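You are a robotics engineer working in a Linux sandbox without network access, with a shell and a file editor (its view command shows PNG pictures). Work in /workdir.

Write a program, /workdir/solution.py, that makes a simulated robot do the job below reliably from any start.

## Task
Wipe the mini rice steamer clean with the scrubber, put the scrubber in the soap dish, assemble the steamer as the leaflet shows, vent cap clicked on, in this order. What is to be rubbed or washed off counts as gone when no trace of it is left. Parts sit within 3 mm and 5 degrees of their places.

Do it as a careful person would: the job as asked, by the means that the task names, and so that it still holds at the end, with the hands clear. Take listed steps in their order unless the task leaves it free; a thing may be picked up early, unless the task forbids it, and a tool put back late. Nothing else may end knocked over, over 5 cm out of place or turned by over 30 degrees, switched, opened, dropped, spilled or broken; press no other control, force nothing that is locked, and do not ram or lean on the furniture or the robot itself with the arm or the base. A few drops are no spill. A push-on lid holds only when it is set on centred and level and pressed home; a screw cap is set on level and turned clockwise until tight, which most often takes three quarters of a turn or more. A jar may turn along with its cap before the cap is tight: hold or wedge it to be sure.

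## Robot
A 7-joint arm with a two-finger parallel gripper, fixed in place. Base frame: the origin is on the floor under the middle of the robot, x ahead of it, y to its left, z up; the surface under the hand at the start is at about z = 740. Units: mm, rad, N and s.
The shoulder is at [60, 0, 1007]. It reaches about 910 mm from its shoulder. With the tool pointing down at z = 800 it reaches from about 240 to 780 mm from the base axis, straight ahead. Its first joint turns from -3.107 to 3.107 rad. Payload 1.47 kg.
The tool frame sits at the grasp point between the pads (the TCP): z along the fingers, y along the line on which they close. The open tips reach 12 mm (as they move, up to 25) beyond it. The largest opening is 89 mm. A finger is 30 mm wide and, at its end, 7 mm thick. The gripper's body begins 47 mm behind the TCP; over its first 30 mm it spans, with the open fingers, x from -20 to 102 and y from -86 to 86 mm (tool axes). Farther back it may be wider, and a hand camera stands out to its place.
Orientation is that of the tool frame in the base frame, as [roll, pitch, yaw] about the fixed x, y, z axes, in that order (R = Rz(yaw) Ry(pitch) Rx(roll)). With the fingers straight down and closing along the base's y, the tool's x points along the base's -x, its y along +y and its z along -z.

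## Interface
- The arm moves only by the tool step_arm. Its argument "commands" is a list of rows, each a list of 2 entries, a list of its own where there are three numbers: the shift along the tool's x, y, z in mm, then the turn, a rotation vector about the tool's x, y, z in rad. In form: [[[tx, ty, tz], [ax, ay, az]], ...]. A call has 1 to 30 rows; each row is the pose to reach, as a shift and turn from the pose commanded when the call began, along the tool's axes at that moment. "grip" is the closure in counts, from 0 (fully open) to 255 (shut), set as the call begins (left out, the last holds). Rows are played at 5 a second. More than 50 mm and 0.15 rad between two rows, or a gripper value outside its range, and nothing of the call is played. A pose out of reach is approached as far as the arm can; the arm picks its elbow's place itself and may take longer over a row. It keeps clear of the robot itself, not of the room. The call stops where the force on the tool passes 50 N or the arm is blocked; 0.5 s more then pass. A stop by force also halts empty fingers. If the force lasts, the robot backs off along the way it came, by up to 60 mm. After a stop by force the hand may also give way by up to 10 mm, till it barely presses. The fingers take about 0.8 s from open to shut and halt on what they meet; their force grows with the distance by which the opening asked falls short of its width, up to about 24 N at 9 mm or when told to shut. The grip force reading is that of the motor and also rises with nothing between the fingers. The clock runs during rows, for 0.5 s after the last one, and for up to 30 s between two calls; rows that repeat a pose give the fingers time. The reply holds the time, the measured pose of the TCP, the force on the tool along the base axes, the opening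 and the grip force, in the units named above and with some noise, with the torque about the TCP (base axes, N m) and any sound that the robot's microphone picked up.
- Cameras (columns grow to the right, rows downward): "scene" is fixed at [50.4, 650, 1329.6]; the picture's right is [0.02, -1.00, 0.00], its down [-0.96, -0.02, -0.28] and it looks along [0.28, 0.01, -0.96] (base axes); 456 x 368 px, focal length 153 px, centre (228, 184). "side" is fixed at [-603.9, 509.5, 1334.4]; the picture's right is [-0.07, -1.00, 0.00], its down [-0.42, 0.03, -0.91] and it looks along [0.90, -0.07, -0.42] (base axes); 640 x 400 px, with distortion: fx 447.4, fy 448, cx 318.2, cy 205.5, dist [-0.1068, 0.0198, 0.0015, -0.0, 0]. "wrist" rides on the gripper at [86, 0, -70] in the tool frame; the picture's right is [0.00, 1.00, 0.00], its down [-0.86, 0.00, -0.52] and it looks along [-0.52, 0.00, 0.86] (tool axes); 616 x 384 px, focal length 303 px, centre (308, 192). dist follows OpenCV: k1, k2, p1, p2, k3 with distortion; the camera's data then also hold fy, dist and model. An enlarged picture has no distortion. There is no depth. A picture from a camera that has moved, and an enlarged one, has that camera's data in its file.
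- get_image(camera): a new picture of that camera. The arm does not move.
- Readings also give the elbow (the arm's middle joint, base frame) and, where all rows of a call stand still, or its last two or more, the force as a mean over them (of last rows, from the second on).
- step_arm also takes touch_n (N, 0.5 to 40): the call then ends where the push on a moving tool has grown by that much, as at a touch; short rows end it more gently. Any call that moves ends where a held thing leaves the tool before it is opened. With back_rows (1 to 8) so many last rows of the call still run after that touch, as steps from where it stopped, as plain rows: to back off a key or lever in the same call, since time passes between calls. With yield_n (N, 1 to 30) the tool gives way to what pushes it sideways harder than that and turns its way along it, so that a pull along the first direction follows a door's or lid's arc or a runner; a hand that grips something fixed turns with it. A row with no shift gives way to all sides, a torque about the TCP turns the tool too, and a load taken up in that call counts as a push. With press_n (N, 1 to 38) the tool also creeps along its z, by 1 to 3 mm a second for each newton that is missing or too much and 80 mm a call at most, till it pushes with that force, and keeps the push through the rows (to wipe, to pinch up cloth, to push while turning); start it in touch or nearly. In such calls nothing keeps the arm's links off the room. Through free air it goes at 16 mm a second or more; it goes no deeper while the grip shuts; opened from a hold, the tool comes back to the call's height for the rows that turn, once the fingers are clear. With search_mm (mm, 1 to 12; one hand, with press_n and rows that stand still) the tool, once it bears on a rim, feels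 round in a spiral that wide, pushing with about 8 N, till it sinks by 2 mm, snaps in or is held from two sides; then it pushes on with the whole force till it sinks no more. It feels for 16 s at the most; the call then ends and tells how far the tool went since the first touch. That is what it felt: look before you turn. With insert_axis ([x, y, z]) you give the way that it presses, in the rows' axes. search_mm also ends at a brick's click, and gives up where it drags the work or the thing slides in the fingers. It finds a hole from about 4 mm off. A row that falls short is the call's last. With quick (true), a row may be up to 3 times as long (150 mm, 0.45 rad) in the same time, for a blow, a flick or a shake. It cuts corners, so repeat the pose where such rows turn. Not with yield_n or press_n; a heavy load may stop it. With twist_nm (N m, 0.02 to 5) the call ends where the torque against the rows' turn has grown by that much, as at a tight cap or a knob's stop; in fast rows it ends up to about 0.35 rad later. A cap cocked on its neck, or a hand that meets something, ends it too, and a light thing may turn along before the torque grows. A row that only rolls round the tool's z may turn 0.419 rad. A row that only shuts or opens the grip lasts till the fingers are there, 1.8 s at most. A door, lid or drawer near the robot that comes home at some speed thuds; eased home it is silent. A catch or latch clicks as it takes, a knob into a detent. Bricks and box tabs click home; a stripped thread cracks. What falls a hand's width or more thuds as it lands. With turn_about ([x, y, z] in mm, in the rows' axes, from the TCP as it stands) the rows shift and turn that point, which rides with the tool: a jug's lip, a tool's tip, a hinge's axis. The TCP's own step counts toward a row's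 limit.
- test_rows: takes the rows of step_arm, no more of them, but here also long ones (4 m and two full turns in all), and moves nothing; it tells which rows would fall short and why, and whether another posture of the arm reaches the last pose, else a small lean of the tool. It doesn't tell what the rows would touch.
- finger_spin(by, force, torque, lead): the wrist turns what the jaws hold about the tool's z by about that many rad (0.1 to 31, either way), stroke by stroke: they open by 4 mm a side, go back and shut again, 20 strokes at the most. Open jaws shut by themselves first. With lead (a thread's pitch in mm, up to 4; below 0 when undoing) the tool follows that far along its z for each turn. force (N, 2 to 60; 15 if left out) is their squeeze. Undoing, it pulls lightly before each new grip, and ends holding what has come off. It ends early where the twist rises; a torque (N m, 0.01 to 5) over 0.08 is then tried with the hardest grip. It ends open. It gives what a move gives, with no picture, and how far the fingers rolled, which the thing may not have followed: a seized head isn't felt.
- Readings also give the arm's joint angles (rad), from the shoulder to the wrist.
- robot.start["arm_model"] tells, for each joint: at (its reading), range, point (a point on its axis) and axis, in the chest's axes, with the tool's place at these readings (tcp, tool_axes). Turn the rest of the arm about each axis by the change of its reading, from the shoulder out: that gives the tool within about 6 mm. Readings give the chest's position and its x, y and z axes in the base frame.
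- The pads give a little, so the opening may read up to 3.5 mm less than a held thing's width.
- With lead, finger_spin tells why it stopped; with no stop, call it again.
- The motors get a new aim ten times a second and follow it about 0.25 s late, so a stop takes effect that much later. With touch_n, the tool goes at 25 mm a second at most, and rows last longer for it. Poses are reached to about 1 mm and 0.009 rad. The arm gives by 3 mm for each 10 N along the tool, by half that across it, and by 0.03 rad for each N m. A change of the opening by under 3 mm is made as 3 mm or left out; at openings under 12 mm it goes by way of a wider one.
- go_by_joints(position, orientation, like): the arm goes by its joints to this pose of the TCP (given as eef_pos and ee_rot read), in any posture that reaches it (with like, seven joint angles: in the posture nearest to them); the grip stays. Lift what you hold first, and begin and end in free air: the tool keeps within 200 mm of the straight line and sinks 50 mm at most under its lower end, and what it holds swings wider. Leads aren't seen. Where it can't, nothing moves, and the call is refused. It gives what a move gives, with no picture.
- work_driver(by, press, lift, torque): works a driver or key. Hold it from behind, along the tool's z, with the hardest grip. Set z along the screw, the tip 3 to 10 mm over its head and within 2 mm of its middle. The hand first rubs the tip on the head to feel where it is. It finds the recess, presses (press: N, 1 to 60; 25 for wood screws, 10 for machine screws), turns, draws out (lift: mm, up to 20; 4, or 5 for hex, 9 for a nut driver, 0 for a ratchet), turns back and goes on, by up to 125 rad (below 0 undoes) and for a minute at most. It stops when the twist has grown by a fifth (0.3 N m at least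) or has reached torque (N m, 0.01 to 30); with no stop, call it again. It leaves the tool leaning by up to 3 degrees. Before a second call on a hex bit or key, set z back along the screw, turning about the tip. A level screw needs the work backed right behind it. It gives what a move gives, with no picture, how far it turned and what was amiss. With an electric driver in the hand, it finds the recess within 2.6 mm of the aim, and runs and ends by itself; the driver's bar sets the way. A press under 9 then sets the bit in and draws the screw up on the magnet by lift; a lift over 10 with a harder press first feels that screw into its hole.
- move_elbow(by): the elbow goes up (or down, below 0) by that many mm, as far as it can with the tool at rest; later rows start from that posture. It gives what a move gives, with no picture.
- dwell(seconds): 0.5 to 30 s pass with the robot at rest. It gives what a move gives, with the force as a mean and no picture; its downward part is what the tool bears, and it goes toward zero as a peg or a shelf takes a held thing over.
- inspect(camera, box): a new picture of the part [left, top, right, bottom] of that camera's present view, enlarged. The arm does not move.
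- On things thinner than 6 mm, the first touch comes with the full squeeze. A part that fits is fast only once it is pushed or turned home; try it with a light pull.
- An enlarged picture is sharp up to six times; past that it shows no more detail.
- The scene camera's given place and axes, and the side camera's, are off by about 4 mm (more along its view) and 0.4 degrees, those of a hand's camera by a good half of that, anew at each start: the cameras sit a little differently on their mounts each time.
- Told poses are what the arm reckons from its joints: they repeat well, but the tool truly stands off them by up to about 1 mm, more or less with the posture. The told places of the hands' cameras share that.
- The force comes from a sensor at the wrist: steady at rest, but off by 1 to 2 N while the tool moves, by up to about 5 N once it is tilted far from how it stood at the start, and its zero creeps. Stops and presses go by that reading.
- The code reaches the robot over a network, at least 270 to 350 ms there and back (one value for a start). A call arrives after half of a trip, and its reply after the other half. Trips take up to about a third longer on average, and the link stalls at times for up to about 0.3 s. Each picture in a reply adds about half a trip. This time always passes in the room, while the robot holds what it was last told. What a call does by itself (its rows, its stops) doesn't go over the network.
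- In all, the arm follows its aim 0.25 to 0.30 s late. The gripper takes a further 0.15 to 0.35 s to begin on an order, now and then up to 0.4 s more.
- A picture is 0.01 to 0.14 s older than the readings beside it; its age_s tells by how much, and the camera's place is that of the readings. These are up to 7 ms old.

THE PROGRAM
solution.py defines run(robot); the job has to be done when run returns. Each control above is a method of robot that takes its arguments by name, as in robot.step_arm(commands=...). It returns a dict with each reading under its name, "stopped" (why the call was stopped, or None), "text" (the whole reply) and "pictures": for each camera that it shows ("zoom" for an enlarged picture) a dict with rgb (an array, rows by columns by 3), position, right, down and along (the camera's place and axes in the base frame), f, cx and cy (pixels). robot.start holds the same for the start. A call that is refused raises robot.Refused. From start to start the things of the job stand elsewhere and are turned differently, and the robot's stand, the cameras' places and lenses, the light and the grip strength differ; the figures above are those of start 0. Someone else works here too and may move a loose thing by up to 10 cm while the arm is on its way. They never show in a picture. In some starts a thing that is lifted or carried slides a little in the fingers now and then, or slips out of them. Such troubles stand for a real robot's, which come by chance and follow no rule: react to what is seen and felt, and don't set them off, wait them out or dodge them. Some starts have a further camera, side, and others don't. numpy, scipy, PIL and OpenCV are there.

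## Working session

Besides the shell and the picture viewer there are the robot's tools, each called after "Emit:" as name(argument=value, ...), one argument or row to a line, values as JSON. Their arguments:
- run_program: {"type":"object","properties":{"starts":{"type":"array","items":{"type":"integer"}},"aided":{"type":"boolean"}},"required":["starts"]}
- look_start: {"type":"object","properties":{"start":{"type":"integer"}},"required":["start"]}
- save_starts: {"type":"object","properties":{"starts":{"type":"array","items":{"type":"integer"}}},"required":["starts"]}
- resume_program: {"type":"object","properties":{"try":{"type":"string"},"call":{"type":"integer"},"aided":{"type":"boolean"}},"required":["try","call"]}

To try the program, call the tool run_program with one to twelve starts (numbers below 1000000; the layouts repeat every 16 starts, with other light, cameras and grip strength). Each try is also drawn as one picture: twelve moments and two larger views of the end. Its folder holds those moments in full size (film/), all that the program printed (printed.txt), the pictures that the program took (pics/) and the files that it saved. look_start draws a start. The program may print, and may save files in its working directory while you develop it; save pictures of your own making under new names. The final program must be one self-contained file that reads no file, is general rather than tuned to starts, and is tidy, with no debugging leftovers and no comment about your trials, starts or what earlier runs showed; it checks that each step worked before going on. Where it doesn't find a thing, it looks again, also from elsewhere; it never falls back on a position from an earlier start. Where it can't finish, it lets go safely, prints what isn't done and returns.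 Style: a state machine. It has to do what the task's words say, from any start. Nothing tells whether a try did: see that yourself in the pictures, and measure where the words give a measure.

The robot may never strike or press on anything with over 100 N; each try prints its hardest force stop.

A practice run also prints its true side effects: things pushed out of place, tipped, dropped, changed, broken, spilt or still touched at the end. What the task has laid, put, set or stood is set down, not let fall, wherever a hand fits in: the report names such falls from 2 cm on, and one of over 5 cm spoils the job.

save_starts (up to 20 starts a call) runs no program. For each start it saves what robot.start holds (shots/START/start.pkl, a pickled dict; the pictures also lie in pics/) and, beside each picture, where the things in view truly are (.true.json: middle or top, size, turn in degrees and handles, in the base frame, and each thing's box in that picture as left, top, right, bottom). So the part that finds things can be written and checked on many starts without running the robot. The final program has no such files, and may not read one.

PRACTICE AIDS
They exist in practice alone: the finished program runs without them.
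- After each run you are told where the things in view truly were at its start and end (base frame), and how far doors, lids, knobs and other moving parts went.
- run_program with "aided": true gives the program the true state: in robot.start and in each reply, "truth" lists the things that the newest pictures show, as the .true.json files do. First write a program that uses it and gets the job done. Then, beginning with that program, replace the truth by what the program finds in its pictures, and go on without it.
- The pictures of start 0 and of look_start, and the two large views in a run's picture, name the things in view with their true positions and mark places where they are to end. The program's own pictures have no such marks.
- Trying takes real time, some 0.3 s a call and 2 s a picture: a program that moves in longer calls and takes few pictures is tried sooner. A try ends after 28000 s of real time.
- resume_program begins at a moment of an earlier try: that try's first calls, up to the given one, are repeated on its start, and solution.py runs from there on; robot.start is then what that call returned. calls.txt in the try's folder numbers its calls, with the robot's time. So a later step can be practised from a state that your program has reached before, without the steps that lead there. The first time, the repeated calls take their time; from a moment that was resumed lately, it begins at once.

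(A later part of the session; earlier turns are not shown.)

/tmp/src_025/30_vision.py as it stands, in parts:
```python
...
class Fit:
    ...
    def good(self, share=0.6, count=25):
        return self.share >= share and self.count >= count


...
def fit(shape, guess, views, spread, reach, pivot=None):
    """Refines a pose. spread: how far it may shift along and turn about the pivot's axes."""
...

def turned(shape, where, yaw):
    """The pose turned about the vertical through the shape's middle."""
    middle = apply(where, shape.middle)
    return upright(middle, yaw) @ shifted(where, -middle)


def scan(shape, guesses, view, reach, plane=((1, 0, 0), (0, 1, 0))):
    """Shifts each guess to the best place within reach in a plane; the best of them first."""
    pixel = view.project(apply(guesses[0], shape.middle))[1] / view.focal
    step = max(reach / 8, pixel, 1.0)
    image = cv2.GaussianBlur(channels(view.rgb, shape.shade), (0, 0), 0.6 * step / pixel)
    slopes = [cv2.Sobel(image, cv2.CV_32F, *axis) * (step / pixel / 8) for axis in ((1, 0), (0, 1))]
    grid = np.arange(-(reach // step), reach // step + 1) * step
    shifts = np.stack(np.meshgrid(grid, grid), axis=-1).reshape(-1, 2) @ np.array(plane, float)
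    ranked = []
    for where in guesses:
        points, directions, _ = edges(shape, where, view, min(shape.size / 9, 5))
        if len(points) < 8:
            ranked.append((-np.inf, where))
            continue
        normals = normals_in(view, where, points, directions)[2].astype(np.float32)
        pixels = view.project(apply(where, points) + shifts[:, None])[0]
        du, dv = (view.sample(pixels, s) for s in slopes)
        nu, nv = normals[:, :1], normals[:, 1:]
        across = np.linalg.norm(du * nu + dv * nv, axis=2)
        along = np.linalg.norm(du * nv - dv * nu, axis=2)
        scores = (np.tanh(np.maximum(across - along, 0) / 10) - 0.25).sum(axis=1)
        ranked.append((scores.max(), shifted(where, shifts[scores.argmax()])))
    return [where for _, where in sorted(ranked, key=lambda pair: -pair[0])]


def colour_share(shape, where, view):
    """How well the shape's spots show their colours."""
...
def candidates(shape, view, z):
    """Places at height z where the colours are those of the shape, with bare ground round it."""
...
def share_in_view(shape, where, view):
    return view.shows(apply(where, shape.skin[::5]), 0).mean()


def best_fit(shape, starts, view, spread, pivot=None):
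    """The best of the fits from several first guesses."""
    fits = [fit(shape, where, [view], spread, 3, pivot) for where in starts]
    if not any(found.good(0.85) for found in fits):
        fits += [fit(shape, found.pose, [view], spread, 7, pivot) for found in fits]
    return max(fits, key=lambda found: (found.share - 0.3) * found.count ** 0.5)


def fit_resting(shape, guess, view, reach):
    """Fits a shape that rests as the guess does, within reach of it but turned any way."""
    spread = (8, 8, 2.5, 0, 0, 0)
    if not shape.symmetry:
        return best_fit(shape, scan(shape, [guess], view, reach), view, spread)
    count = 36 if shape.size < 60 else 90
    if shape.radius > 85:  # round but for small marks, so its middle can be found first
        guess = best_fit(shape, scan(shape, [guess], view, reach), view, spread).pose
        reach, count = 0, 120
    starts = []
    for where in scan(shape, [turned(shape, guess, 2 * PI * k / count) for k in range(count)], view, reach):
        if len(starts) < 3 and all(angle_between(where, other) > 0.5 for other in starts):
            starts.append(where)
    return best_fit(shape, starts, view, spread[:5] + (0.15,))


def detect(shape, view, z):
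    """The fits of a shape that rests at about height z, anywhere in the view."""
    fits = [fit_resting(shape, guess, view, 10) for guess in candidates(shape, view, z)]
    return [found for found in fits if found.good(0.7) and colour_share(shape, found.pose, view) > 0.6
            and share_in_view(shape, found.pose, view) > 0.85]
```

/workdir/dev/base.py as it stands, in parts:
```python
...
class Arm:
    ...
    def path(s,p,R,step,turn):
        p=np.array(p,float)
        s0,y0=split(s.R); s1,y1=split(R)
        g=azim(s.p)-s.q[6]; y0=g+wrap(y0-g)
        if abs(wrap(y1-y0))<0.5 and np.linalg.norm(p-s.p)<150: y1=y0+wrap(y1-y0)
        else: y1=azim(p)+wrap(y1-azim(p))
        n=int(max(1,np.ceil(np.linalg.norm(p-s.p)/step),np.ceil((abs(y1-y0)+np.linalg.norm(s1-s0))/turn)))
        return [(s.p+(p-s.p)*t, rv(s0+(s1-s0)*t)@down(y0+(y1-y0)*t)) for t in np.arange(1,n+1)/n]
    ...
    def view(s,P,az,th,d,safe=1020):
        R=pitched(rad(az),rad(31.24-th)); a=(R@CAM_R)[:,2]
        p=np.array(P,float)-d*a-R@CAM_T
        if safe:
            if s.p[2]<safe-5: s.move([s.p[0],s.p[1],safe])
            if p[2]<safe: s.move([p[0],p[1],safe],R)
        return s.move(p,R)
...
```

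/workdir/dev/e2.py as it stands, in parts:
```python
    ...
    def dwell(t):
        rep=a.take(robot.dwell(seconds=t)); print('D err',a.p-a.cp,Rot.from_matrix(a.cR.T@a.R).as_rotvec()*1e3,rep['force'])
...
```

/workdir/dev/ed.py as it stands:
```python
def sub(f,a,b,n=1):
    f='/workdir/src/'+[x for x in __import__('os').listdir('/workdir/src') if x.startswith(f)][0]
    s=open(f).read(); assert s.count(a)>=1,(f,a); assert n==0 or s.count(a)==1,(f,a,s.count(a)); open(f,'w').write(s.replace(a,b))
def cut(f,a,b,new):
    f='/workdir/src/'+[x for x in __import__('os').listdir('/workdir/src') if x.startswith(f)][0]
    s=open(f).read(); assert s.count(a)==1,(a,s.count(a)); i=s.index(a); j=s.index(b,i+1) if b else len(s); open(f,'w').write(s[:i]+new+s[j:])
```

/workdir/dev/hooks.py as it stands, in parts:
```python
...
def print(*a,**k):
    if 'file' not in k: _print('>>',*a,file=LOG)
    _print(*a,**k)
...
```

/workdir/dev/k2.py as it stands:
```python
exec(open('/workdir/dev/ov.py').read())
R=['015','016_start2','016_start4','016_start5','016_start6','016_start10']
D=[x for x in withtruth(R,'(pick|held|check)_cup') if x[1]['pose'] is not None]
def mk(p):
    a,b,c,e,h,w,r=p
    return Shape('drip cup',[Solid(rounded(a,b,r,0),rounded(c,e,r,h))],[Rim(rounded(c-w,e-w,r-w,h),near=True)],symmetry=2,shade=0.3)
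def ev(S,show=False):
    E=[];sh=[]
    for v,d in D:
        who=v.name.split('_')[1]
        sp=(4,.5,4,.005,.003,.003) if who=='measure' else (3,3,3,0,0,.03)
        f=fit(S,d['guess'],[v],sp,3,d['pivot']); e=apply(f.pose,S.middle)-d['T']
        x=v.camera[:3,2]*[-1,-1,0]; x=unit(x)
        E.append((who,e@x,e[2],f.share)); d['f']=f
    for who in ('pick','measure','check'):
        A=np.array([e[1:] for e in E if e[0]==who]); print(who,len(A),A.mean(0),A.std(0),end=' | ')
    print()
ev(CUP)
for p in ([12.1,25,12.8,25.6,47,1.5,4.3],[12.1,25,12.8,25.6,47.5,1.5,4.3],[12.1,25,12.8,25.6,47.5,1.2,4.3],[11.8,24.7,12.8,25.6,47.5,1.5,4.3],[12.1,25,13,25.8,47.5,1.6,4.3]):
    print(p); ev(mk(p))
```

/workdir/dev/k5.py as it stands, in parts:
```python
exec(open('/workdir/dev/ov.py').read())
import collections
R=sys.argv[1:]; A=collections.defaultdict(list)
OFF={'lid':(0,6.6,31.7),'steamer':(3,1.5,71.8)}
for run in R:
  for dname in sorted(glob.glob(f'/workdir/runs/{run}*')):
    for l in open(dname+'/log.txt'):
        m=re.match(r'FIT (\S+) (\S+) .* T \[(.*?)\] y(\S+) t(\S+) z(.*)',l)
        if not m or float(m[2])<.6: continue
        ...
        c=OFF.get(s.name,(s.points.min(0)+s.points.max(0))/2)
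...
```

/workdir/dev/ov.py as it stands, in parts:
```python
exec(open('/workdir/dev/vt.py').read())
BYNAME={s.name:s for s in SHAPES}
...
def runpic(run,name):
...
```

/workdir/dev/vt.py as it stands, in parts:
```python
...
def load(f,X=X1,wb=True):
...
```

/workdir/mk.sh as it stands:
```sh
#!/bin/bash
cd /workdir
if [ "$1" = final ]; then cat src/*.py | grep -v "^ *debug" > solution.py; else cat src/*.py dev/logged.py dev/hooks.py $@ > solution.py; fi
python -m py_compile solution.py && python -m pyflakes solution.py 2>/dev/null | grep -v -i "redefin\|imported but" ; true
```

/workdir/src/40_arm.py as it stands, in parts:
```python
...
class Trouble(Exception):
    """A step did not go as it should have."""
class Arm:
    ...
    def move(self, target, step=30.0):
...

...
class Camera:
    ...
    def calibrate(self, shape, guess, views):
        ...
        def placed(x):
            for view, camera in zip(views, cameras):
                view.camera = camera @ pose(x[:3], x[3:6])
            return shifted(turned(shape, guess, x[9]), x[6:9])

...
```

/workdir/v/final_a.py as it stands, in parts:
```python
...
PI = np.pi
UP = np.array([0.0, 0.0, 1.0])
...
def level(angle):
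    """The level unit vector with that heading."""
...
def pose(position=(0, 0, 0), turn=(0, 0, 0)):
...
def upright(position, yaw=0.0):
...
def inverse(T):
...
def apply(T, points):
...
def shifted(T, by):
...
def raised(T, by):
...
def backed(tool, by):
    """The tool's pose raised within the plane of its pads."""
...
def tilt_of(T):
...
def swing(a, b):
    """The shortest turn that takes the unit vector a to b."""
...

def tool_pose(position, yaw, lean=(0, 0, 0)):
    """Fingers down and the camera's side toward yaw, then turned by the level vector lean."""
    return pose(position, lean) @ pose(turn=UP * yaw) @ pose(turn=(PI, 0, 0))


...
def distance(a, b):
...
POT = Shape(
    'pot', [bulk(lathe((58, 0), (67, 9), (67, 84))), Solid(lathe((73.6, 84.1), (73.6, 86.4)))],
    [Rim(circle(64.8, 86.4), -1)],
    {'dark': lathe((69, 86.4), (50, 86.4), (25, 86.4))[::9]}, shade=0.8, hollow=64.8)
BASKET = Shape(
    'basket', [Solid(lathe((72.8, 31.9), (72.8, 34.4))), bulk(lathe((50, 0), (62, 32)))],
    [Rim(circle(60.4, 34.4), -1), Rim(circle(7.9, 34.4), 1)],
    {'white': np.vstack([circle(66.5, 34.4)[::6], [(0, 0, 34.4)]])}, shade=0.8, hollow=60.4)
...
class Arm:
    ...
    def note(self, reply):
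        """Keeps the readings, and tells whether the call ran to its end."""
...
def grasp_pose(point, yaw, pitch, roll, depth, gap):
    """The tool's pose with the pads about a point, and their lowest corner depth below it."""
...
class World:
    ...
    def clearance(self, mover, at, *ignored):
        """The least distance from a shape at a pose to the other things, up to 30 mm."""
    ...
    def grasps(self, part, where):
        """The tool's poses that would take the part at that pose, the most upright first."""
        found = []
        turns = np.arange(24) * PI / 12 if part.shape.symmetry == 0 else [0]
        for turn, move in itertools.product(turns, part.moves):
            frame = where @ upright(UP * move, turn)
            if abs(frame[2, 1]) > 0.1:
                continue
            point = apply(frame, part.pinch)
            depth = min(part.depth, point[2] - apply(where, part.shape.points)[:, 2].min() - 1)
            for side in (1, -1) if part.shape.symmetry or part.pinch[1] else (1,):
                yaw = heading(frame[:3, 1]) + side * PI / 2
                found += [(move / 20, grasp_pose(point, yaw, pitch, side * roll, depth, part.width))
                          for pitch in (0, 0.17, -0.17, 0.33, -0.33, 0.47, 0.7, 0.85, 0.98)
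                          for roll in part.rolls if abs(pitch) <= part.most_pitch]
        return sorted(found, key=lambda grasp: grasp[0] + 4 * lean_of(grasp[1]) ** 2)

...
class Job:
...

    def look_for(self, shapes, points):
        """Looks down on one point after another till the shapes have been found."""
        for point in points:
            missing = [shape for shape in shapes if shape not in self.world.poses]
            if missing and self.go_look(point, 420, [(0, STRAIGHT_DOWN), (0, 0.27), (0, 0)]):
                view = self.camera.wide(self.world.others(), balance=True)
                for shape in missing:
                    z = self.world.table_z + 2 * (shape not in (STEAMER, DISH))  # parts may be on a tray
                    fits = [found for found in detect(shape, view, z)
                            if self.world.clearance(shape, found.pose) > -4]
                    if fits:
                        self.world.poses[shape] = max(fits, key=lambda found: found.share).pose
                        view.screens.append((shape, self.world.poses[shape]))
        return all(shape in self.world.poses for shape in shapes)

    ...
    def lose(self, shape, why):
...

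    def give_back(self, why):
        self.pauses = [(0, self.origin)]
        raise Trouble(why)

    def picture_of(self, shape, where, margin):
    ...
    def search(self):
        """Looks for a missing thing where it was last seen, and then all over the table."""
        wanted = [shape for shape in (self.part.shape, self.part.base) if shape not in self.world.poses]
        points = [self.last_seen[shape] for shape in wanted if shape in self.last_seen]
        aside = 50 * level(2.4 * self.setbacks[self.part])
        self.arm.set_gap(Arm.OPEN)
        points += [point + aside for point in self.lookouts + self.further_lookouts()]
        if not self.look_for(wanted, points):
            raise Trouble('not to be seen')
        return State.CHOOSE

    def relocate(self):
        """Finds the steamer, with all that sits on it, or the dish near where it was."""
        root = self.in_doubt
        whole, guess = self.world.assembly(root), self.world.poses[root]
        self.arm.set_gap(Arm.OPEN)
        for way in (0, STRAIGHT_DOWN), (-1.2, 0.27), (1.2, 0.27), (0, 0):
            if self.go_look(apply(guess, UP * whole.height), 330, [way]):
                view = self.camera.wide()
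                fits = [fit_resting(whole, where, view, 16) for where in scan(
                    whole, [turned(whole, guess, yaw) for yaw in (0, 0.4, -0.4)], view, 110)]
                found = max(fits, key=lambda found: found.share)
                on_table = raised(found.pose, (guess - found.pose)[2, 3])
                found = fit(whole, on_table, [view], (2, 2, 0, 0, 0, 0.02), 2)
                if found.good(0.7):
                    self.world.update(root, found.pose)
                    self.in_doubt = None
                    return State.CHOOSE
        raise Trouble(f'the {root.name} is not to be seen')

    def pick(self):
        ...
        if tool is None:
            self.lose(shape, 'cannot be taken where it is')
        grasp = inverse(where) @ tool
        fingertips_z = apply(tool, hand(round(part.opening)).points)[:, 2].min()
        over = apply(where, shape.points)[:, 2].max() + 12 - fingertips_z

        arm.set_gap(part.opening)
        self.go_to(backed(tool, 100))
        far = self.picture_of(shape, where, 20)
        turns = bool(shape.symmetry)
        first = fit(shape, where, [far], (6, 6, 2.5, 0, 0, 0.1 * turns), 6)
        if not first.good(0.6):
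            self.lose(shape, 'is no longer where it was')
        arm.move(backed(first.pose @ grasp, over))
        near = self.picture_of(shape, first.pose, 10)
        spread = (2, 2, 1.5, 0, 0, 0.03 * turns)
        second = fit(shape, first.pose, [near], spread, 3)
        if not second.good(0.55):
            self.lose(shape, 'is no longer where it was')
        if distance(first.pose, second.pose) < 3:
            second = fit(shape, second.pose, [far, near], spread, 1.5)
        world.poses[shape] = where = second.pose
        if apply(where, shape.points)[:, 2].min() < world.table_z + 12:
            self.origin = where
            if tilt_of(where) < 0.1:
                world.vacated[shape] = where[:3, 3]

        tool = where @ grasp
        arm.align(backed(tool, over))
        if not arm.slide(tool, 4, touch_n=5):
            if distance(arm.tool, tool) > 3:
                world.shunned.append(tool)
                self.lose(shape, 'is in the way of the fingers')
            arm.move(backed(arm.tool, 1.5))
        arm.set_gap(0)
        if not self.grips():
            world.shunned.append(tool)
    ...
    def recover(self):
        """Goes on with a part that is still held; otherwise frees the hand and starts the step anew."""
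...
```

```bash
cd /workdir && cat > dev/z2.py <<'EOF'
import sys; sys.path.insert(0,'/workdir/dev')
from ed import *
sub('10','''def tool_pose(position''','''def tipping(T):
    """The turn by which a pose is tipped off the nearest one with an axis upright."""
    axis = T[:3, np.abs(T[2, :3]).argmax()]
    return swing(UP, axis * np.sign(axis[2]))


def tool_pose(position''')
cut('30','''def turned(shape, where, yaw):''','''def scan(''','''def turned(shape, where, turn):
    """The pose turned about the shape's middle."""
    middle = apply(where, shape.middle)
    return pose(middle, turn) @ shifted(where, -middle)


''')
sub('30','''    for where in scan(shape, [turned(shape, guess, 2 * PI * k / count) for k in range(count)], view, reach):
''','''    guesses = [turned(shape, guess, UP * 2 * PI * k / count) for k in range(count)]
    for where in scan(shape, guesses, view, reach):
''')
sub('40','turned(shape, guess, x[9])','turned(shape, guess, UP * x[9])')
sub('60','turned(whole, guess, yaw) for yaw','turned(whole, guess, UP * yaw) for yaw')
cut('30','''def detect(shape, view, z):''',None,'''def fit_tipped(shape, guess, view, z, reach):
    """Fits a shape that has its lowest point at about height z and may be propped up on one side."""
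    flat = turned(shape, guess, -tipping(guess))
    guesses = [flat] + [turned(shape, flat, level(way) * tilt)
                        for tilt in (0.06, 0.13, 0.2, 0.28) for way in np.arange(12) * PI / 6]
    guesses = [raised(where, z - apply(where, shape.points)[:, 2].min()) for where in guesses]
    spread = (5, 5, 3, 0.04, 0.04, 0.1 * bool(shape.symmetry))
    return best_fit(shape, scan(shape, guesses, view, reach)[:4], view, spread)


def detect(shape, view, z, tipped=False):
    """The fits of a shape that rests at about height z, anywhere in the view."""
    fits = [fit_resting(shape, guess, view, 10) for guess in candidates(shape, view, z)]
    if tipped and not any(found.good(0.7) for found in fits):
        fits = [fit_tipped(shape, found.pose, view, z, 16) for found in fits]
    return [found for found in fits if found.good(0.7) and colour_share(shape, found.pose, view) > 0.6
            and share_in_view(shape, found.pose, view) > 0.85]


''')
sub('50','''        found = []
        turns = np.arange(24)''','''        found, tip = [], pose(turn=tipping(where))
        where = inverse(tip) @ where
        turns = np.arange(24)''')
sub('50','''            if abs(frame[2, 1]) > 0.1:
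                continue
''','')
sub('50','''(move / 20, grasp_pose(point''','''(move / 20, tip @ grasp_pose(point''')
sub('60','''    def look_for(self, shapes, points):
        """Looks down on one point after another till the shapes have been found."""''',
'''    def look_for(self, shapes, points, tipped=False):
        """Looks down on one point after another till the shapes have been found."""''')
sub('60','''detect(shape, view, z)
                            if self.world.clearance(shape, found.pose) > -4]''','''detect(shape, view, z, tipped)
                            if found.good(0.9) or self.world.clearance(shape, found.pose) > -4]''')
sub('60','''        if not self.look_for(wanted, points):''','''        if not self.look_for(wanted, points, tipped=self.setbacks[self.part] > 1):''')
cut('60','''        far = self.picture_of(shape, where, 20)''','''        tool = where @ grasp
''','''        far = self.picture_of(shape, where, 20)
        tips, turns = min(np.linalg.norm(tipping(where)), 0.03), bool(shape.symmetry)
        first = fit(shape, where, [far], (6, 6, 2.5, tips, tips, 0.1 * turns), 6)
        if not first.good(0.6):
            self.find_tipped(where, far)
        arm.move(backed(first.pose @ grasp, over))
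        near = self.picture_of(shape, first.pose, 10)
        spread = (2, 2, 1.5, tips, tips, 0.03 * turns)
        second = fit(shape, first.pose, [near], spread, 3)
        if not second.good(0.55):
            self.find_tipped(first.pose, near)
        if distance(first.pose, second.pose) < 3:
            second = fit(shape, second.pose, [far, near], spread, 1.5)
        world.poses[shape] = where = second.pose
        if apply(where, shape.points)[:, 2].min() < world.table_z + 12:
            self.origin = where
            if tilt_of(where) < 0.02:
                world.vacated[shape] = where[:3, 3]

''')
sub('60','''    def give_back(self, why):''','''    def find_tipped(self, guess, view):
        """Ends a step whose part is not as it was thought to be: it stands askew, or is gone."""
        shape = self.part.shape
        z = apply(guess, shape.points)[:, 2].min()
        found = fit_tipped(shape, guess, view, z if z > self.world.table_z + 20 else self.world.table_z + 2, 16)
        if not found.good(0.8) or np.linalg.norm(tipping(found.pose)) < 0.03:
            self.lose(shape, 'is no longer where it was')
        self.world.poses[shape] = found.pose
        raise Trouble('it stands askew')

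    def give_back(self, why):''')
EOF
python dev/z2.py && ./mk.sh && cat > dev/t1.py <<'EOF'
exec(open('/workdir/dev/ov.py').read())
run='031_start53'
vs=[runpic(run,n) for n in ('172_wrist','177_zoom','184_wrist','190_zoom','196_wrist','202_zoom')]
for v in vs: v.screens=[]
for v in vs:
    t=time.time()
    if 'wrist' in v.name:
        fs=detect(POT,v,742,True)
        print('   ',[(round(f.share,2),apply(f.pose,POT.middle).round(1),np.degrees(tipping(f.pose)).round(1)) for f in fs],time.time()-t)
        if fs: g=max(fs,key=lambda f:f.share).pose
    t=time.time()
    f=fit_tipped(POT,g,v,742,16); print(v.name,'tipped',round(f.share,2),apply(f.pose,POT.middle).round(1),np.degrees(tipping(f.pose)).round(1),time.time()-t)
EOF
OMP_NUM_THREADS=1 python dev/t1.py; tail -c 300 src/30_vision.py | cat -A | tail -5; head -3 src/40_arm.py
```

```text
    [(np.float64(1.0), array([235.1, 163.1, 796.9]), array([ 0.4,  8.3, -0. ]))] 1.5521509647369385
172_wrist tipped 1.0 [235.1 163.1 796.9] [ 0.4  8.3 -0. ] 0.39859890937805176
177_zoom tipped 0.93 [237.9 167.8 797.6] [ 0.1  7.3 -0. ] 0.41399455070495605
    [(np.float64(0.98), array([239.4, 162.5, 793.8]), array([0., 0., 0.]))] 0.2929515838623047
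184_wrist tipped 0.99 [235.5 162.2 796.6] [-0.3  7.3  0. ] 0.3767213821411133
190_zoom tipped 0.93 [237.6 167.9 797.5] [ 0.2  7.3 -0. ] 0.45111918449401855
    [(np.float64(0.99), array([239.6, 162.5, 793.7]), array([0., 0., 0.]))] 0.3494729995727539
196_wrist tipped 1.0 [235.8 162.4 796.4] [-0.2  7.2  0. ] 0.39142584800720215
202_zoom tipped 0.9 [237.4 167.8 797.6] [ 0.4  6.9 -0. ] 0.45745062828063965
        fits = [fit_tipped(shape, found.pose, view, z, 16) for found in fits]$
    return [found for found in fits if found.good(0.7) and colour_share(shape, found.pose, view) > 0.6$
            and share_in_view(shape, found.pose, view) > 0.85]$
$
$
# ---------------------------------------------------------------------------------------
# The arm
# ---------------------------------------------------------------------------------------
```

```bash
cd /workdir && cat dev/logged.py | cut -c1-200; python - <<'EOF'
import json,glob
f=sorted(glob.glob('/workdir/shots/0/pics/*scene*.true.json'))[0]
d=json.load(open(f)); L=d if isinstance(d,list) else d.get('things',d)
for t in L:
    if 'tray' in str(t): print(t)
EOF
```

```text
np.set_printoptions(precision=2,suppress=True,linewidth=200)
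LOG=open('log.txt','w',buffering=1)
def log(*a): print(*a,file=LOG)
class Logged:
    def __init__(s,r): s._r=r; s.start=r.start; s.Refused=r.Refused; s.n=0; s.truth={}; s.pics=0
    def __getattr__(s,name):
        f=getattr(s._r,name)
        def call(**k):
            o={a:(len(b) if a=='commands' else b) for a,b in k.items() if a not in('position','orientation','like')}
            try: r=f(**k)
            except s.Refused as e: log('  REFUSED',name,o,e,k.get('position'),k.get('like')); raise
            s.n+=1
            for t in r.get('truth') or []: s.truth[t['name']]=t
            if 'eef_pos' in r:
                extra=[l for l in r['text'].split('\n') if l.split(':')[0] not in ('time','eef_pos','ee_rot','force','torque','finger_gap','grip_force','joint angles','elbow','mean force',"joints allo
                log('  %d %.0fs'%(s.n,r['time']),name,o,r['eef_pos'],'F',r['force'],'M',r['torque'],'gap',r['finger_gap'],'gf',r['grip_force'],('q %s'%np.array(r['joint angles']) if name=='go_by_joint
            else: log('  %d'%s.n,name,o)
            return r
        return call
```

Emit:
run_program(
  starts=[53],
  aided=true,
)

```text
start 53: the program ran to its end; ended at 1154 s after 544 calls; force stops 0; side effects: none; picture: runs/032_start53/film.png
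truly, at the start (base frame, mm): scrubber middle [541.0, 105.0, 809.0], turned 91.0 degrees; mini rice steamer middle [451.0, -85.0, 812.0], turned -92.0 degrees; wand dish top [276.0, -47.0, 744.0], turned -76.0 degrees; mini steamer pot middle [307.0, 149.0, 787.0], turned 91.0 degrees; steam basket middle [327.0, -447.0, 761.0], turned 87.0 degrees; sealing ring middle [513.0, -363.0, 752.0], turned 87.0 degrees; mini steamer lid middle [476.0, 248.0, 776.0], turned 29.0 degrees; steam valve middle [338.0, 290.0, 754.0], turned 91.0 degrees; drip cup middle [296.0, -197.0, 764.0], turned 99.0 degrees; paddle holder middle [260.0, 285.0, 771.0], turned -14.0 degrees; mini rice paddle middle [505.0, -503.0, 750.0], turned 36.0 degrees; vent cap middle [350.0, -333.0, 757.0], turned -126.0 degrees; dish tray middle [428.0, -398.0, 746.0], turned -93.0 degrees
truly, at the end (base frame, mm): scrubber middle [277.0, -47.0, 809.0], turned -62.0 degrees; mini rice steamer middle [451.0, -85.0, 812.0], turned -92.0 degrees; wand dish top [276.0, -47.0, 744.0], turned -76.0 degrees; mini steamer pot middle [451.0, -81.0, 829.0], turned 13.0 degrees; steam basket middle [451.0, -80.0, 858.0], turned 129.0 degrees; sealing ring middle [451.0, -83.0, 870.0], turned 114.0 degrees; mini steamer lid middle [458.0, -83.0, 903.0], turned -92.0 degrees; steam valve middle [492.0, -84.0, 911.0], turned 29.0 degrees; drip cup middle [447.0, -189.0, 824.0], turned 88.0 degrees; paddle holder middle [454.0, 25.0, 823.0], turned -91.0 degrees; mini rice paddle middle [454.0, 29.0, 880.0], turned 88.0 degrees; vent cap middle [493.0, -85.0, 915.0], turned -98.0 degrees; dish tray middle [401.0, 206.0, 746.0], turned -89.0 degrees; soap dish middle [276.0, -47.0, 747.0], turned -76.0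 degrees; leaflet middle [774.0, -76.0, 873.0], turned -91.0 degrees
pick (vent cap): the vent cap is no longer where it was
pick (paddle): the paddle is no longer where it was
pick (paddle): stopped in row 8: the held thing left the tool; the commanded pose is now the measured one
The steamer is clean and assembled.
```

```bash
cd /workdir && grep -n "^==" runs/032_start53/log.txt | tr '\n' ' ' | cut -c1-2500; echo; grep -B12 -A22 "STOP.*left the tool" runs/032_start53/log.txt | cut -c1-230; ls shots/0 shots/0/pics | head -20
```

```text
1:== survey  call 0 65:== choose  call 56 66:== pick scrubber call 56 84:== wipe scrubber call 69 103:== wipe scrubber call 84 123:== wipe scrubber call 100 131:== place scrubber call 105 150:== check scrubber call 118 156:== choose scrubber call 121 157:== pick pot call 121 178:== place pot call 137 197:== check pot call 150 203:== choose pot call 153 204:== pick basket call 153 224:== place basket call 168 243:== check basket call 181 249:== choose basket call 184 250:== pick sealing ring call 184 270:== place sealing ring call 199 287:== check sealing ring call 210 293:== choose sealing ring call 213 294:== pick lid call 213 313:== place lid call 227 330:== check lid call 238 336:== choose lid call 241 337:== pick valve call 241 358:== place valve call 257 375:== check valve call 268 381:== choose valve call 271 382:== pick vent cap call 271 392:== recover vent cap call 276 395:== choose vent cap call 278 396:== search vent cap call 278 411:== choose vent cap call 292 412:== pick vent cap call 292 431:== place vent cap call 306 448:== push vent cap call 317 455:== choose vent cap call 323 456:== pick drip cup call 323 476:== place drip cup call 338 497:== check drip cup call 353 503:== choose drip cup call 356 504:== search paddle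 holder call 356 519:== choose paddle holder call 370 520:== pick paddle holder call 370 542:== place paddle holder call 387 559:== check paddle holder call 398 565:== choose paddle holder call 401 566:== pick paddle call 401 583:== recover paddle call 412 586:== choose paddle call 414 587:== search paddle call 414 593:== choose paddle call 419 594:== pick paddle call 419 618:== recover paddle call 436 622:== choose paddle call 439 623:== search paddle call 439 690:== choose paddle call 477 691:== pick paddle call 477 710:== set_down paddle call 491 719:== choose paddle call 498 720:== pick paddle call 498 743:== place paddle call 516 762:== straighten paddle call 529 772:== check paddle call 538 778:== choose paddle call 541 

  427 882s dwell {'seconds': 0.5} [512.6, -432.6, 793.4] F [-0.3, -0.1, -0.5] M [0.0, -0.05, -0.01] gap 37.2 gf 0.0   
  428 inspect {'camera': 'wrist', 'box': [240, 50, 375, 370]}
FIT 100_pick_paddle 0.96 n80 [ 498.7 -427.5  750.2] y-20.9 t90.0 d [-0.1 -0.1 -0.7] [ 0.   0.  -0.1] T [499.0, -426.0, 750.0] y17.0 t90 z[744.0, 757.0]
FIT 101_pick_paddle 0.92 n176 [ 498.5 -427.4  750.3] y-20.8 t90.0 d [-0.1  0.1  0.1] [0.  0.  0.1] T [499.0, -426.0, 750.0] y17.0 t90 z[744.0, 757.0]
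  429 884s step_arm {'commands': 1} [512.8, -433.1, 792.7] F [0.1, 0.2, -0.6] M [-0.05, 0.01, 0.0] gap 37.2 gf 0.0   
  430 885s dwell {'seconds': 0.5} [512.5, -433.1, 792.6] F [-0.1, 0.0, -0.5] M [-0.02, -0.02, -0.01] gap 37.2 gf 0.0   
  431 887s step_arm {'commands': 6, 'touch_n': 5} [513.0, -433.1, 770.6] F [-0.5, -0.3, -0.6] M [0.03, -0.08, 0.0] gap 37.2 gf 0.0   
  432 889s step_arm {'commands': 4, 'grip': 255} [513.0, -433.1, 771.0] F [-0.1, -0.1, 0.0] M [0.0, -0.01, 0.0] gap 17.6 gf 28.1   
  433 891s step_arm {'commands': 4} [512.8, -432.8, 800.8] F [0.0, 0.0, -0.3] M [-0.01, -0.01, 0.0] gap 17.6 gf 27.5   
  434 892s dwell {'seconds': 0.5} [512.9, -432.8, 800.6] F [0.2, -0.4, -0.4] M [0.04, 0.02, 0.0] gap 17.6 gf 27.9   
  435 get_image {'camera': 'wrist'}
FIT 102_measure_held_paddle 0.88 n33 [ 498.6 -427.4  780.8] y-20.5 t89.4 d [ 0.3  0.3 -0.9] [0.  0.6 0.5] T [499.0, -427.0, 780.0] y8.0 t90 z[774.0, 787.0]
  436 896s step_arm {'commands': 11} [513.7, -432.2, 950.1] F [0.1, -0.1, -0.6] M [0.0, 0.01, -0.01] gap 0.0 gf 20.1 q [-0.74  0.56 -0.03  1.32  0.02  1.26 -0.41] STOP stopped in row 8: the held thing left the tool; the commanded 
!! Trouble('stopped in row 8: the held thing left the tool; the commanded pose is now the measured one')
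>> pick (paddle): stopped in row 8: the held thing left the tool; the commanded pose is now the measured one
== recover paddle call 436
  437 897s dwell {'seconds': 0.5} [513.6, -432.2, 950.1] F [0.2, 0.2, -0.2] M [-0.04, 0.03, -0.01] gap 0.0 gf 20.2   
  438 899s step_arm {'commands': 4, 'grip': 170} [513.6, -432.2, 950.1] F [-0.2, 0.3, -0.5] M [-0.06, -0.04, -0.01] gap 30.0 gf 0.0   
  439 901s step_arm {'commands': 4} [508.9, -427.7, 994.5] F [0.2, 0.0, -0.4] M [0.0, 0.02, -0.01] gap 30.0 gf 0.2   
== choose paddle call 439
== search paddle call 439
  440 903s step_arm {'commands': 4, 'grip': 0} [508.9, -427.7, 994.1] F [0.0, 0.4, -0.1] M [-0.06, 0.0, -0.01] gap 88.8 gf 0.0   
  441 907s step_arm {'commands': 12} [397.3, -368.7, 1058.7] F [-0.3, 0.0, -0.2] M [-0.03, -0.03, -0.02] gap 88.8 gf 0.0   
  442 908s dwell {'seconds': 0.5} [397.1, -369.0, 1058.5] F [0.1, -0.1, -0.7] M [-0.04, -0.01, -0.03] gap 88.8 gf 0.1   
  443 get_image {'camera': 'wrist'}
FIT 103_fit_tipped_paddle 0.46 n90 [ 686.5 -206.4  753.4] y168.3 t88.2 d [-0.6 -0.2  3.2] [ 0.  10.9  2.2] T [618.0, -543.0, 751.0] y-3.0 t92 z[737.0, 765.0]
FIT 104_fit_tipped_paddle 0.48 n67 [ 778.8 -247.5  761.8] y60.6 t98.9 d [-3.4 -3.5  2.2] [-5.6 -4.7 -5. ] T [618.0, -543.0, 751.0] y-3.0 t92 z[737.0, 765.0]
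FIT 105_fit_tipped_paddle 0.44 n73 [ 687.3 -127.   750.7] y177.8 t90.5 d [-0.5 -1.2 -0.4] [ 0.5 -0.1  0.1] T [618.0, -543.0, 751.0] y-3.0 t92 z[737.0, 765.0]
  444 918s step_arm {'commands': 16} [373.6, 70.1, 1055.5] F [0.1, 0.0, -0.7] M [0.0, -0.01, -0.02] gap 88.8 gf 0.0   
  445 919s dwell {'seconds': 0.5} [373.8, 70.0, 1055.5] F [0.0, 0.0, -0.5] M [0.0, -0.02, -0.02] gap 88.8 gf 0.2   
  446 get_image {'camera': 'wrist'}
FIT 106_fit_tipped_paddle 0.24 n21 [146.2 350.5 759.4] y90.5 t83.9 d [-1.5 -0.7  0. ] [-0.  -0.2  1.2] T [618.0, -543.0, 751.0] y-3.0 t92 z[737.0, 765.0]
FIT 107_fit_tipped_paddle 0.53 n79 [ 685.2 -159.2  752. ] y-11.8 t90.1 d [-0.  -0.9 -0.6] [-0.9  3.2 -0.2] T [618.0, -543.0, 751.0] y-3.0 t92 z[737.0, 765.0]
FIT 108_fit_tipped_paddle 0.55 n22 [ 542.8 -255.8  758.5] y-150.3 t83.8 d [-3.2  1.4 -6.8] [-8.  -1.8  1.1] T [618.0, -543.0, 751.0] y-3.0 t92 z[737.0, 765.0]
  447 925s move_elbow {'by': 150} [373.9, 70.0, 1055.3] F [0.1, 0.5, -0.7] M [-0.07, 0.0, -0.05] gap 88.8 gf 0.2   out of reach, approached as far as the arm can: row 1
shots/0:
pics
start.pkl

shots/0/pics:
000_scene.json
000_scene.png
000_scene.true.json
000_side.json
000_side.png
000_side.true.json
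000_wrist.json
000_wrist.png
000_wrist.true.json
```

```bash
cd /workdir && tail -n 12 dev/k4.py dev/k5.py | cut -c1-220; ls runs/032_start53/st | sort -n | head -20 | tr '\n' ' '; python - <<'EOF'
import json
d=json.load(open('/workdir/shots/0/pics/000_scene.true.json')); print(type(d), list(d)[:3] if isinstance(d,dict) else '')
import re
s=json.dumps(d); 
for m in re.finditer(r'\{[^{}]*tray[^{}]*\}',s): print(m.group(0))
EOF
```

```text
==> dev/k4.py <==
exec(open('/workdir/dev/k2.py').read().split('ev(CUP)')[0])
def mk(p):
    a,b,z,c,e,h,w,w2,r=p
    return Shape('drip cup',[Solid(rounded(a,b,r,z),rounded(c,e,r,h))],[Rim(rounded(c-w,e-w,r-w,h),bright=-1,near=True),Rim(rounded(c-w2,e-w2,r,h),bright=1,near=True)],symmetry=2,shade=0.3)
D[:]=[x for x in D if np.linalg.norm(apply(x[1]['pose'],CUP.middle)-x[1]['T'])<4]
S=[x for x in D if x[0].name.split('_')[1]!='measure']+[x for x in D if x[0].name.split('_')[1]=='measure'][::3]
p=tune(mk,[12.5,25.4,1,12.9,25.8,47.8,1.7,0.1,4.3],S,[.3,.3,.4,.2,.2,.3,.2,.2,.5],UP*24)
def fin(p):
    s=mk(p); s.middle=UP*24; return s
ev(fin(p))

==> dev/k5.py <==
R=sys.argv[1:]; A=collections.defaultdict(list)
OFF={'lid':(0,6.6,31.7),'steamer':(3,1.5,71.8)}
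for run in R:
  for dname in sorted(glob.glob(f'/workdir/runs/{run}*')):
    for l in open(dname+'/log.txt'):
        m=re.match(r'FIT (\S+) (\S+) .* T \[(.*?)\] y(\S+) t(\S+) z(.*)',l)
        if not m or float(m[2])<.6: continue
        d=pickle.load(open(f'{dname}/ov/{m[1]}.pkl','rb')); s=BYNAME[d['shape']]
        c=OFF.get(s.name,(s.points.min(0)+s.points.max(0))/2)
        e=apply(d['pose'],c)-np.array(m[3].split(','),float); x=unit(d['cam'][:3,1]*[-1,-1,0]); y=np.cross(UP,x)
        if np.linalg.norm(e[:2])<8: A[s.name,m[1].split('_')[-2]].append((e@x,e@y,e[2],float(m[2])))
for k in sorted(A): a=np.array(A[k]); print('%-26s %3d'%(' '.join(k),len(a)),a.mean(0),a.std(0)[:3],np.abs(a).max(0)[:3])
0.pkl 56.pkl 69.pkl 84.pkl 100.pkl 105.pkl 118.pkl 121.pkl 137.pkl 150.pkl 153.pkl 168.pkl 181.pkl 184.pkl 199.pkl 210.pkl 213.pkl 227.pkl 238.pkl 241.pkl <class 'dict'> ['time_s', 'things']
```

```bash
cd /workdir && cat > dev/r1.py <<'EOF'
RESUME='/workdir/runs/032_start53/st/137.pkl'
def PATCH(J):
    J.arm.note(J.robot.dwell(seconds=0.5)); J.setbacks[J.part]+=1
    J.place=lambda: (J.__dict__.pop('place'), J.recover())[1]
STOP_AFTER=lambda J,name: name=='check' and J.part.shape is BASKET
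EOF
./mk.sh dev/r1.py
```

```text
(no output)
```

Emit:
resume_program(
  try="031_start53",
  call=134,
  aided=true,
)

```text
start 53: the program ran to its end; ended at 467 s after 83 calls; force stops 0; side effects: none; picture: runs/033_start53/film.png
truly, at the start (base frame, mm): scrubber middle [541.0, 105.0, 809.0], turned 91.0 degrees; mini rice steamer middle [451.0, -85.0, 812.0], turned -92.0 degrees; wand dish top [276.0, -47.0, 744.0], turned -76.0 degrees; mini steamer pot middle [307.0, 149.0, 787.0], turned 91.0 degrees; steam basket middle [327.0, -447.0, 761.0], turned 87.0 degrees; sealing ring middle [513.0, -363.0, 752.0], turned 87.0 degrees; mini steamer lid middle [476.0, 248.0, 776.0], turned 29.0 degrees; steam valve middle [338.0, 290.0, 754.0], turned 91.0 degrees; drip cup middle [296.0, -197.0, 764.0], turned 99.0 degrees; paddle holder middle [260.0, 285.0, 771.0], turned -14.0 degrees; mini rice paddle middle [505.0, -503.0, 750.0], turned 36.0 degrees; vent cap middle [350.0, -333.0, 757.0], turned -126.0 degrees; dish tray middle [428.0, -398.0, 746.0], turned -93.0 degrees
truly, at the end (base frame, mm): scrubber middle [276.0, -48.0, 809.0], turned -60.0 degrees; mini rice steamer middle [451.0, -85.0, 812.0], turned -92.0 degrees; wand dish top [276.0, -47.0, 744.0], turned -76.0 degrees; mini steamer pot middle [450.0, -82.0, 829.0], turned 11.0 degrees; steam basket middle [451.0, -81.0, 858.0], turned 129.0 degrees; sealing ring middle [513.0, -363.0, 752.0], turned 87.0 degrees; mini steamer lid middle [476.0, 248.0, 776.0], turned 29.0 degrees; steam valve middle [338.0, 290.0, 754.0], turned 91.0 degrees; drip cup middle [296.0, -197.0, 764.0], turned 99.0 degrees; paddle holder middle [260.0, 285.0, 771.0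], turned -14.0 degrees; mini rice paddle middle [505.0, -503.0, 750.0], turned 36.0 degrees; vent cap middle [350.0, -333.0, 757.0], turned -126.0 degrees; soap dish middle [276.0, -47.0, 747.0], turned -76.0 degrees; leaflet middle [774.0, -76.0, 873.0], turned -91.0 degrees; dish tray middle [401.0, 206.0, 746.0], turned -89.0 degrees; dish tray middle [428.0, -398.0, 746.0], turned -93.0 degrees
pick (pot): it stands askew
```

```bash
cd /workdir && grep "^==\|^FIT\|^##\|^>>" runs/033_start53/log.txt | head -24 | cut -c1-190; ./mk.sh
```

```text
== recover pot call 138
== choose pot call 140
== search pot call 140
== choose pot call 145
== pick pot call 145
FIT 001_pick_pot 0.33 n206 [235.1 169.2 795. ] y0.0 t0.0 d [ 0.2  0.2 -0.5] [0. 0. 0.] T [229.0, 168.0, 795.0] y88.0 t9 z[741.0, 850.0]
FIT 002_fit_tipped_pot 0.95 n207 [229.4 168.7 795.9] y-0.0 t8.3 d [0.5 1.7 2.4] [-0.2  0.8 -0. ] T [229.0, 168.0, 795.0] y88.0 t9 z[741.0, 850.0]
>> pick (pot): it stands askew
== recover pot call 150
== choose pot call 152
== pick pot call 152
FIT 003_pick_pot 0.99 n206 [228.6 168.7 795.5] y0.0 t8.6 d [-0.9  0.1 -0.3] [0.5 0.4 0. ] T [229.0, 168.0, 795.0] y88.0 t9 z[741.0, 850.0]
FIT 004_pick_pot 1.00 n184 [228.8 168.  795.4] y0.0 t8.6 d [ 0.3 -0.7 -0.1] [-0.1  0.  -0. ] T [229.0, 168.0, 795.0] y88.0 t9 z[741.0, 850.0]
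FIT 005_pick_pot 1.00 n391 [228.6 168.6 795.6] y0.0 t8.8 d [-0.2  0.6  0.2] [0.  0.1 0. ] T [229.0, 168.0, 795.0] y88.0 t9 z[741.0, 850.0]
FIT 006_measure_held_pot 0.98 n153 [228.7 168.6 825.6] y0.1 t8.6 d [-0.3  0.5  0.4] [-0.3  0.1 -0. ] T [228.0, 169.0, 826.0] y88.0 t9 z[771.0, 880.0]
== place pot call 171
FIT 007_measure_base_steamer 0.92 n106 [450.8 -82.8 810.2] y-92.2 t0.0 d [ 0.7  0.2 -0.1] [ 0.  0. -0.] T [451.0, -85.0, 812.0] y-92.0 t0 z[740.0, 884.0]
FIT 008_measure_held_pot 0.99 n153 [450.6 -82.2 965.6] y-77.0 t0.2 d [-0.  -0.4 -0.2] [ 0.2  0.  -0.2] T [451.0, -82.0, 966.0] y11.0 t0 z[922.0, 1009.0]
FIT 009_measure_held_pot 0.99 n152 [449.3 -83.  916.5] y-77.4 t0.4 d [-0.   0.   0.1] [ 0.  -0.  -0.1] T [449.0, -83.0, 916.0] y10.0 t1 z[872.0, 961.0]
FIT 010_measure_base_steamer 0.90 n93 [450.7 -83.  810.2] y-92.2 t0.0 d [-0.1 -0.2 -0. ] [0.  0.  0.1] T [451.0, -85.0, 812.0] y-92.0 t0 z[740.0, 884.0]
## pot short by 9.4
== check pot call 187
FIT 011_check_pot 0.98 n190 [450.2 -82.  829.6] y-77.2 t0.2 d [-0.5  1.   0.1] [-0.  -0.2 -0. ] T [450.0, -82.0, 829.0] y11.0 t0 z[786.0, 873.0]
## pot away 1.1,0.1 [-0.9 -0.3 45.3] [ 0.2 -0.1 -0. ] 0.98
```

Emit:
run_program(
  starts=[11,44,53],
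  aided=true,
)

```text
start 11: the program ran to its end; ended at 862 s after 445 calls; force stops 0; side effects: none; picture: runs/034_start11/film.png
truly, at the start (base frame, mm): scrubber middle [276.0, 641.0, 809.0], turned 135.0 degrees; mini rice steamer middle [341.0, 451.0, 812.0], turned -43.0 degrees; wand dish top [197.0, 342.0, 744.0], turned 125.0 degrees; mini steamer pot middle [78.0, 509.0, 787.0], turned 135.0 degrees; steam basket middle [508.0, 49.0, 761.0], turned -116.0 degrees; sealing ring middle [566.0, 271.0, 752.0], turned 135.0 degrees; mini steamer lid middle [130.0, 697.0, 776.0], turned 73.0 degrees; steam valve middle [2.0, 631.0, 754.0], turned 135.0 degrees; drip cup middle [298.0, 226.0, 764.0], turned -142.0 degrees; paddle holder middle [-51.0, 573.0, 771.0], turned 30.0 degrees; mini rice paddle middle [666.0, 172.0, 750.0], turned 84.0 degrees; vent cap middle [382.0, 128.0, 757.0], turned 40.0 degrees
truly, at the end (base frame, mm): scrubber middle [197.0, 342.0, 809.0], turned -175.0 degrees; mini rice steamer middle [341.0, 451.0, 812.0], turned -43.0 degrees; wand dish top [197.0, 342.0, 744.0], turned 125.0 degrees; mini steamer pot middle [337.0, 453.0, 829.0], turned 48.0 degrees; steam basket middle [337.0, 454.0, 858.0], turned -52.0 degrees; sealing ring middle [338.0, 452.0, 870.0], turned 168.0 degrees; mini steamer lid middle [342.0, 457.0, 903.0], turned -43.0 degrees; steam valve middle [366.0, 483.0, 911.0], turned 108.0 degrees; drip cup middle [418.0, 379.0, 824.0], turned -43.0 degrees; paddle holder middle [260.0, 525.0, 823.0], turned -44.0 degrees; mini rice paddle middle [256.0, 528.0, 880.0], turned -43.0 degrees; vent cap middle [366.0, 483.0, 915.0], turned 88.0 degrees; dish tray middle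 [106.0, 615.0, 746.0], turned -45.0 degrees; soap dish middle [197.0, 342.0, 747.0], turned 125.0 degrees; leaflet middle [537.0, 712.0, 873.0], turned -42.0 degrees
pick (drip cup): the drip cup is no longer where it was
The steamer is clean and assembled.

start 44: the program ran to its end; ended at 693 s after 402 calls; force stops 15, the hardest at 70 N; side effects: none; picture: runs/034_start44/film.png
truly, at the start (base frame, mm): scrubber middle [348.0, 628.0, 809.0], turned 134.0 degrees; mini rice steamer middle [431.0, 450.0, 812.0], turned -43.0 degrees; wand dish top [275.0, 352.0, 744.0], turned -41.0 degrees; mini steamer pot middle [149.0, 499.0, 787.0], turned 134.0 degrees; steam basket middle [599.0, 60.0, 761.0], turned 141.0 degrees; sealing ring middle [639.0, 260.0, 752.0], turned 141.0 degrees; mini steamer lid middle [203.0, 687.0, 776.0], turned 72.0 degrees; steam valve middle [74.0, 623.0, 754.0], turned 134.0 degrees; drip cup middle [342.0, 249.0, 764.0], turned -97.0 degrees; paddle holder middle [20.0, 565.0, 771.0], turned 29.0 degrees; mini rice paddle middle [748.0, 173.0, 750.0], turned 90.0 degrees; vent cap middle [533.0, 169.0, 757.0], turned 141.0 degrees
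truly, at the end (base frame, mm): scrubber middle [275.0, 352.0, 809.0], turned -177.0 degrees; mini rice steamer middle [431.0, 450.0, 812.0], turned -43.0 degrees; wand dish top [275.0, 352.0, 744.0], turned -41.0 degrees; mini steamer pot middle [428.0, 452.0, 829.0], turned 63.0 degrees; steam basket middle [429.0, 452.0, 858.0], turned -172.0 degrees; sealing ring middle [429.0, 452.0, 870.0], turned 174.0 degrees; mini steamer lid middle [493.0, 168.0, 781.0], turned -99.0 degrees; steam valve middle [529.0, 162.0, 788.0], turned 36.0 degrees; drip cup middle [342.0, 249.0, 764.0], turned -97.0 degrees; paddle holder middle [20.0, 565.0, 771.0], turned 29.0 degrees; mini rice paddle middle [748.0, 173.0, 750.0], turned 82.0 degrees; vent cap middle [525.0, 163.0, 797.0], turned 136.0 degrees; dish tray middle [618.0, 172.0, 746.0], turned -39.0 degrees; soap dish middle [275.0, 352.0, 747.0], turned -41.0 degrees
nded pose is now the measured one
set_down (vent cap): stopped in row 2: the force on the tool passed its limit at 63 N (the readings are from after the stop); the commanded pose is now the measured one
set_down (vent cap): stopped in row 2: the force on the tool passed its limit at 60 N (the readings are from after the stop); the commanded pose is now the measured one
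set_down (vent cap): stopped in row 2: the force on the tool passed its limit at 61 N (the readings are from after the stop); the commanded pose is now the measured one
set_down (vent cap): stopped in row 2: the force on the tool passed its limit at 61 N (the readings are from after the stop); the commanded pose is now the measured one
set_down (vent cap): stopped in row 2: the force on the tool passed its limit at 62 N (the readings are from after the stop); the commanded pose is now the measured one
set_down (vent cap): stopped in row 2: the force on the tool passed its limit at 60 N (the readings are from after the stop); the commanded pose is now the measured one
set_down (vent cap): stopped in row 2: the force on the tool passed its limit at 59 N (the readings are from after the stop); the commanded pose is now the measured one
set_down (vent cap): stopped in row 2: the force on the tool passed its limit at 60 N (the readings are from after the stop); the commanded pose is now the measured one
set_down (vent cap): stopped in row 2: the force on the tool passed its limit at 50 N (the readings are from after the stop); the commanded pose is now the measured one
set_down (vent cap): stopped in row 2: the force on the tool passed its limit at 59 N (the readings are from after the stop); the commanded pose is now the measured one
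set_down (vent cap): stopped in row 2: the force on the tool passed its limit at 60 N (the readings are from after the stop); the commanded pose is now the measured one
set_down (vent cap): stopped in row 2: the force on the tool passed its limit at 59 N (the readings are from after the stop); the commanded pose is now the measured one
set_down (vent cap): stopped in row 2: the force on the tool passed its limit at 50 N (the readings are from after the stop); the commanded pose is now the measured one
set_down (vent cap): stopped in row 2: the force on the tool passed its limit at 70 N (the readings are from after the stop); the commanded pose is now the measured one
Not done: placing the vent cap, placing the drip cup, placing the paddle holder, placing the paddle

start 53: the program ran to its end; ended at 914 s after 464 calls; force stops 0; side effects: none; picture: runs/034_start53/film.png
truly, at the start (base frame, mm): scrubber middle [541.0, 105.0, 809.0], turned 91.0 degrees; mini rice steamer middle [451.0, -85.0, 812.0], turned -92.0 degrees; wand dish top [276.0, -47.0, 744.0], turned -76.0 degrees; mini steamer pot middle [307.0, 149.0, 787.0], turned 91.0 degrees; steam basket middle [327.0, -447.0, 761.0], turned 87.0 degrees; sealing ring middle [513.0, -363.0, 752.0], turned 87.0 degrees; mini steamer lid middle [476.0, 248.0, 776.0], turned 29.0 degrees; steam valve middle [338.0, 290.0, 754.0], turned 91.0 degrees; drip cup middle [296.0, -197.0, 764.0], turned 99.0 degrees; paddle holder middle [260.0, 285.0, 771.0], turned -14.0 degrees; mini rice paddle middle [505.0, -503.0, 750.0], turned 36.0 degrees; vent cap middle [350.0, -333.0, 757.0], turned -126.0 degrees; dish tray middle [428.0, -398.0, 746.0], turned -93.0 degrees
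truly, at the end (base frame, mm): scrubber middle [276.0, -47.0, 809.0], turned -61.0 degrees; mini rice steamer middle [451.0, -85.0, 812.0], turned -92.0 degrees; wand dish top [276.0, -47.0, 744.0], turned -76.0 degrees; mini steamer pot middle [451.0, -83.0, 829.0], turned 13.0 degrees; steam basket middle [452.0, -82.0, 858.0], turned 122.0 degrees; sealing ring middle [451.0, -83.0, 870.0], turned 114.0 degrees; mini steamer lid middle [458.0, -82.0, 903.0], turned -92.0 degrees; steam valve middle [493.0, -84.0, 911.0], turned 28.0 degrees; drip cup middle [447.0, -189.0, 824.0], turned 89.0 degrees; paddle holder middle [454.0, 25.0, 823.0], turned -91.0 degrees; mini rice paddle middle [455.0, 29.0, 880.0], turned -91.0 degrees; vent cap middle [493.0, -84.0, 915.0], turned -101.0 degrees; dish tray middle [401.0, 206.0, 746.0], turned -89.0 degrees; soap dish middle [276.0, -47.0, 747.0], turned -76.0 degrees; leaflet middle [774.0, -76.0, 873.0], turned -91.0 degrees
place (drip cup): it does not go into its place
place (drip cup): its place is out of reach with this grip
The steamer is clean and assembled.
```

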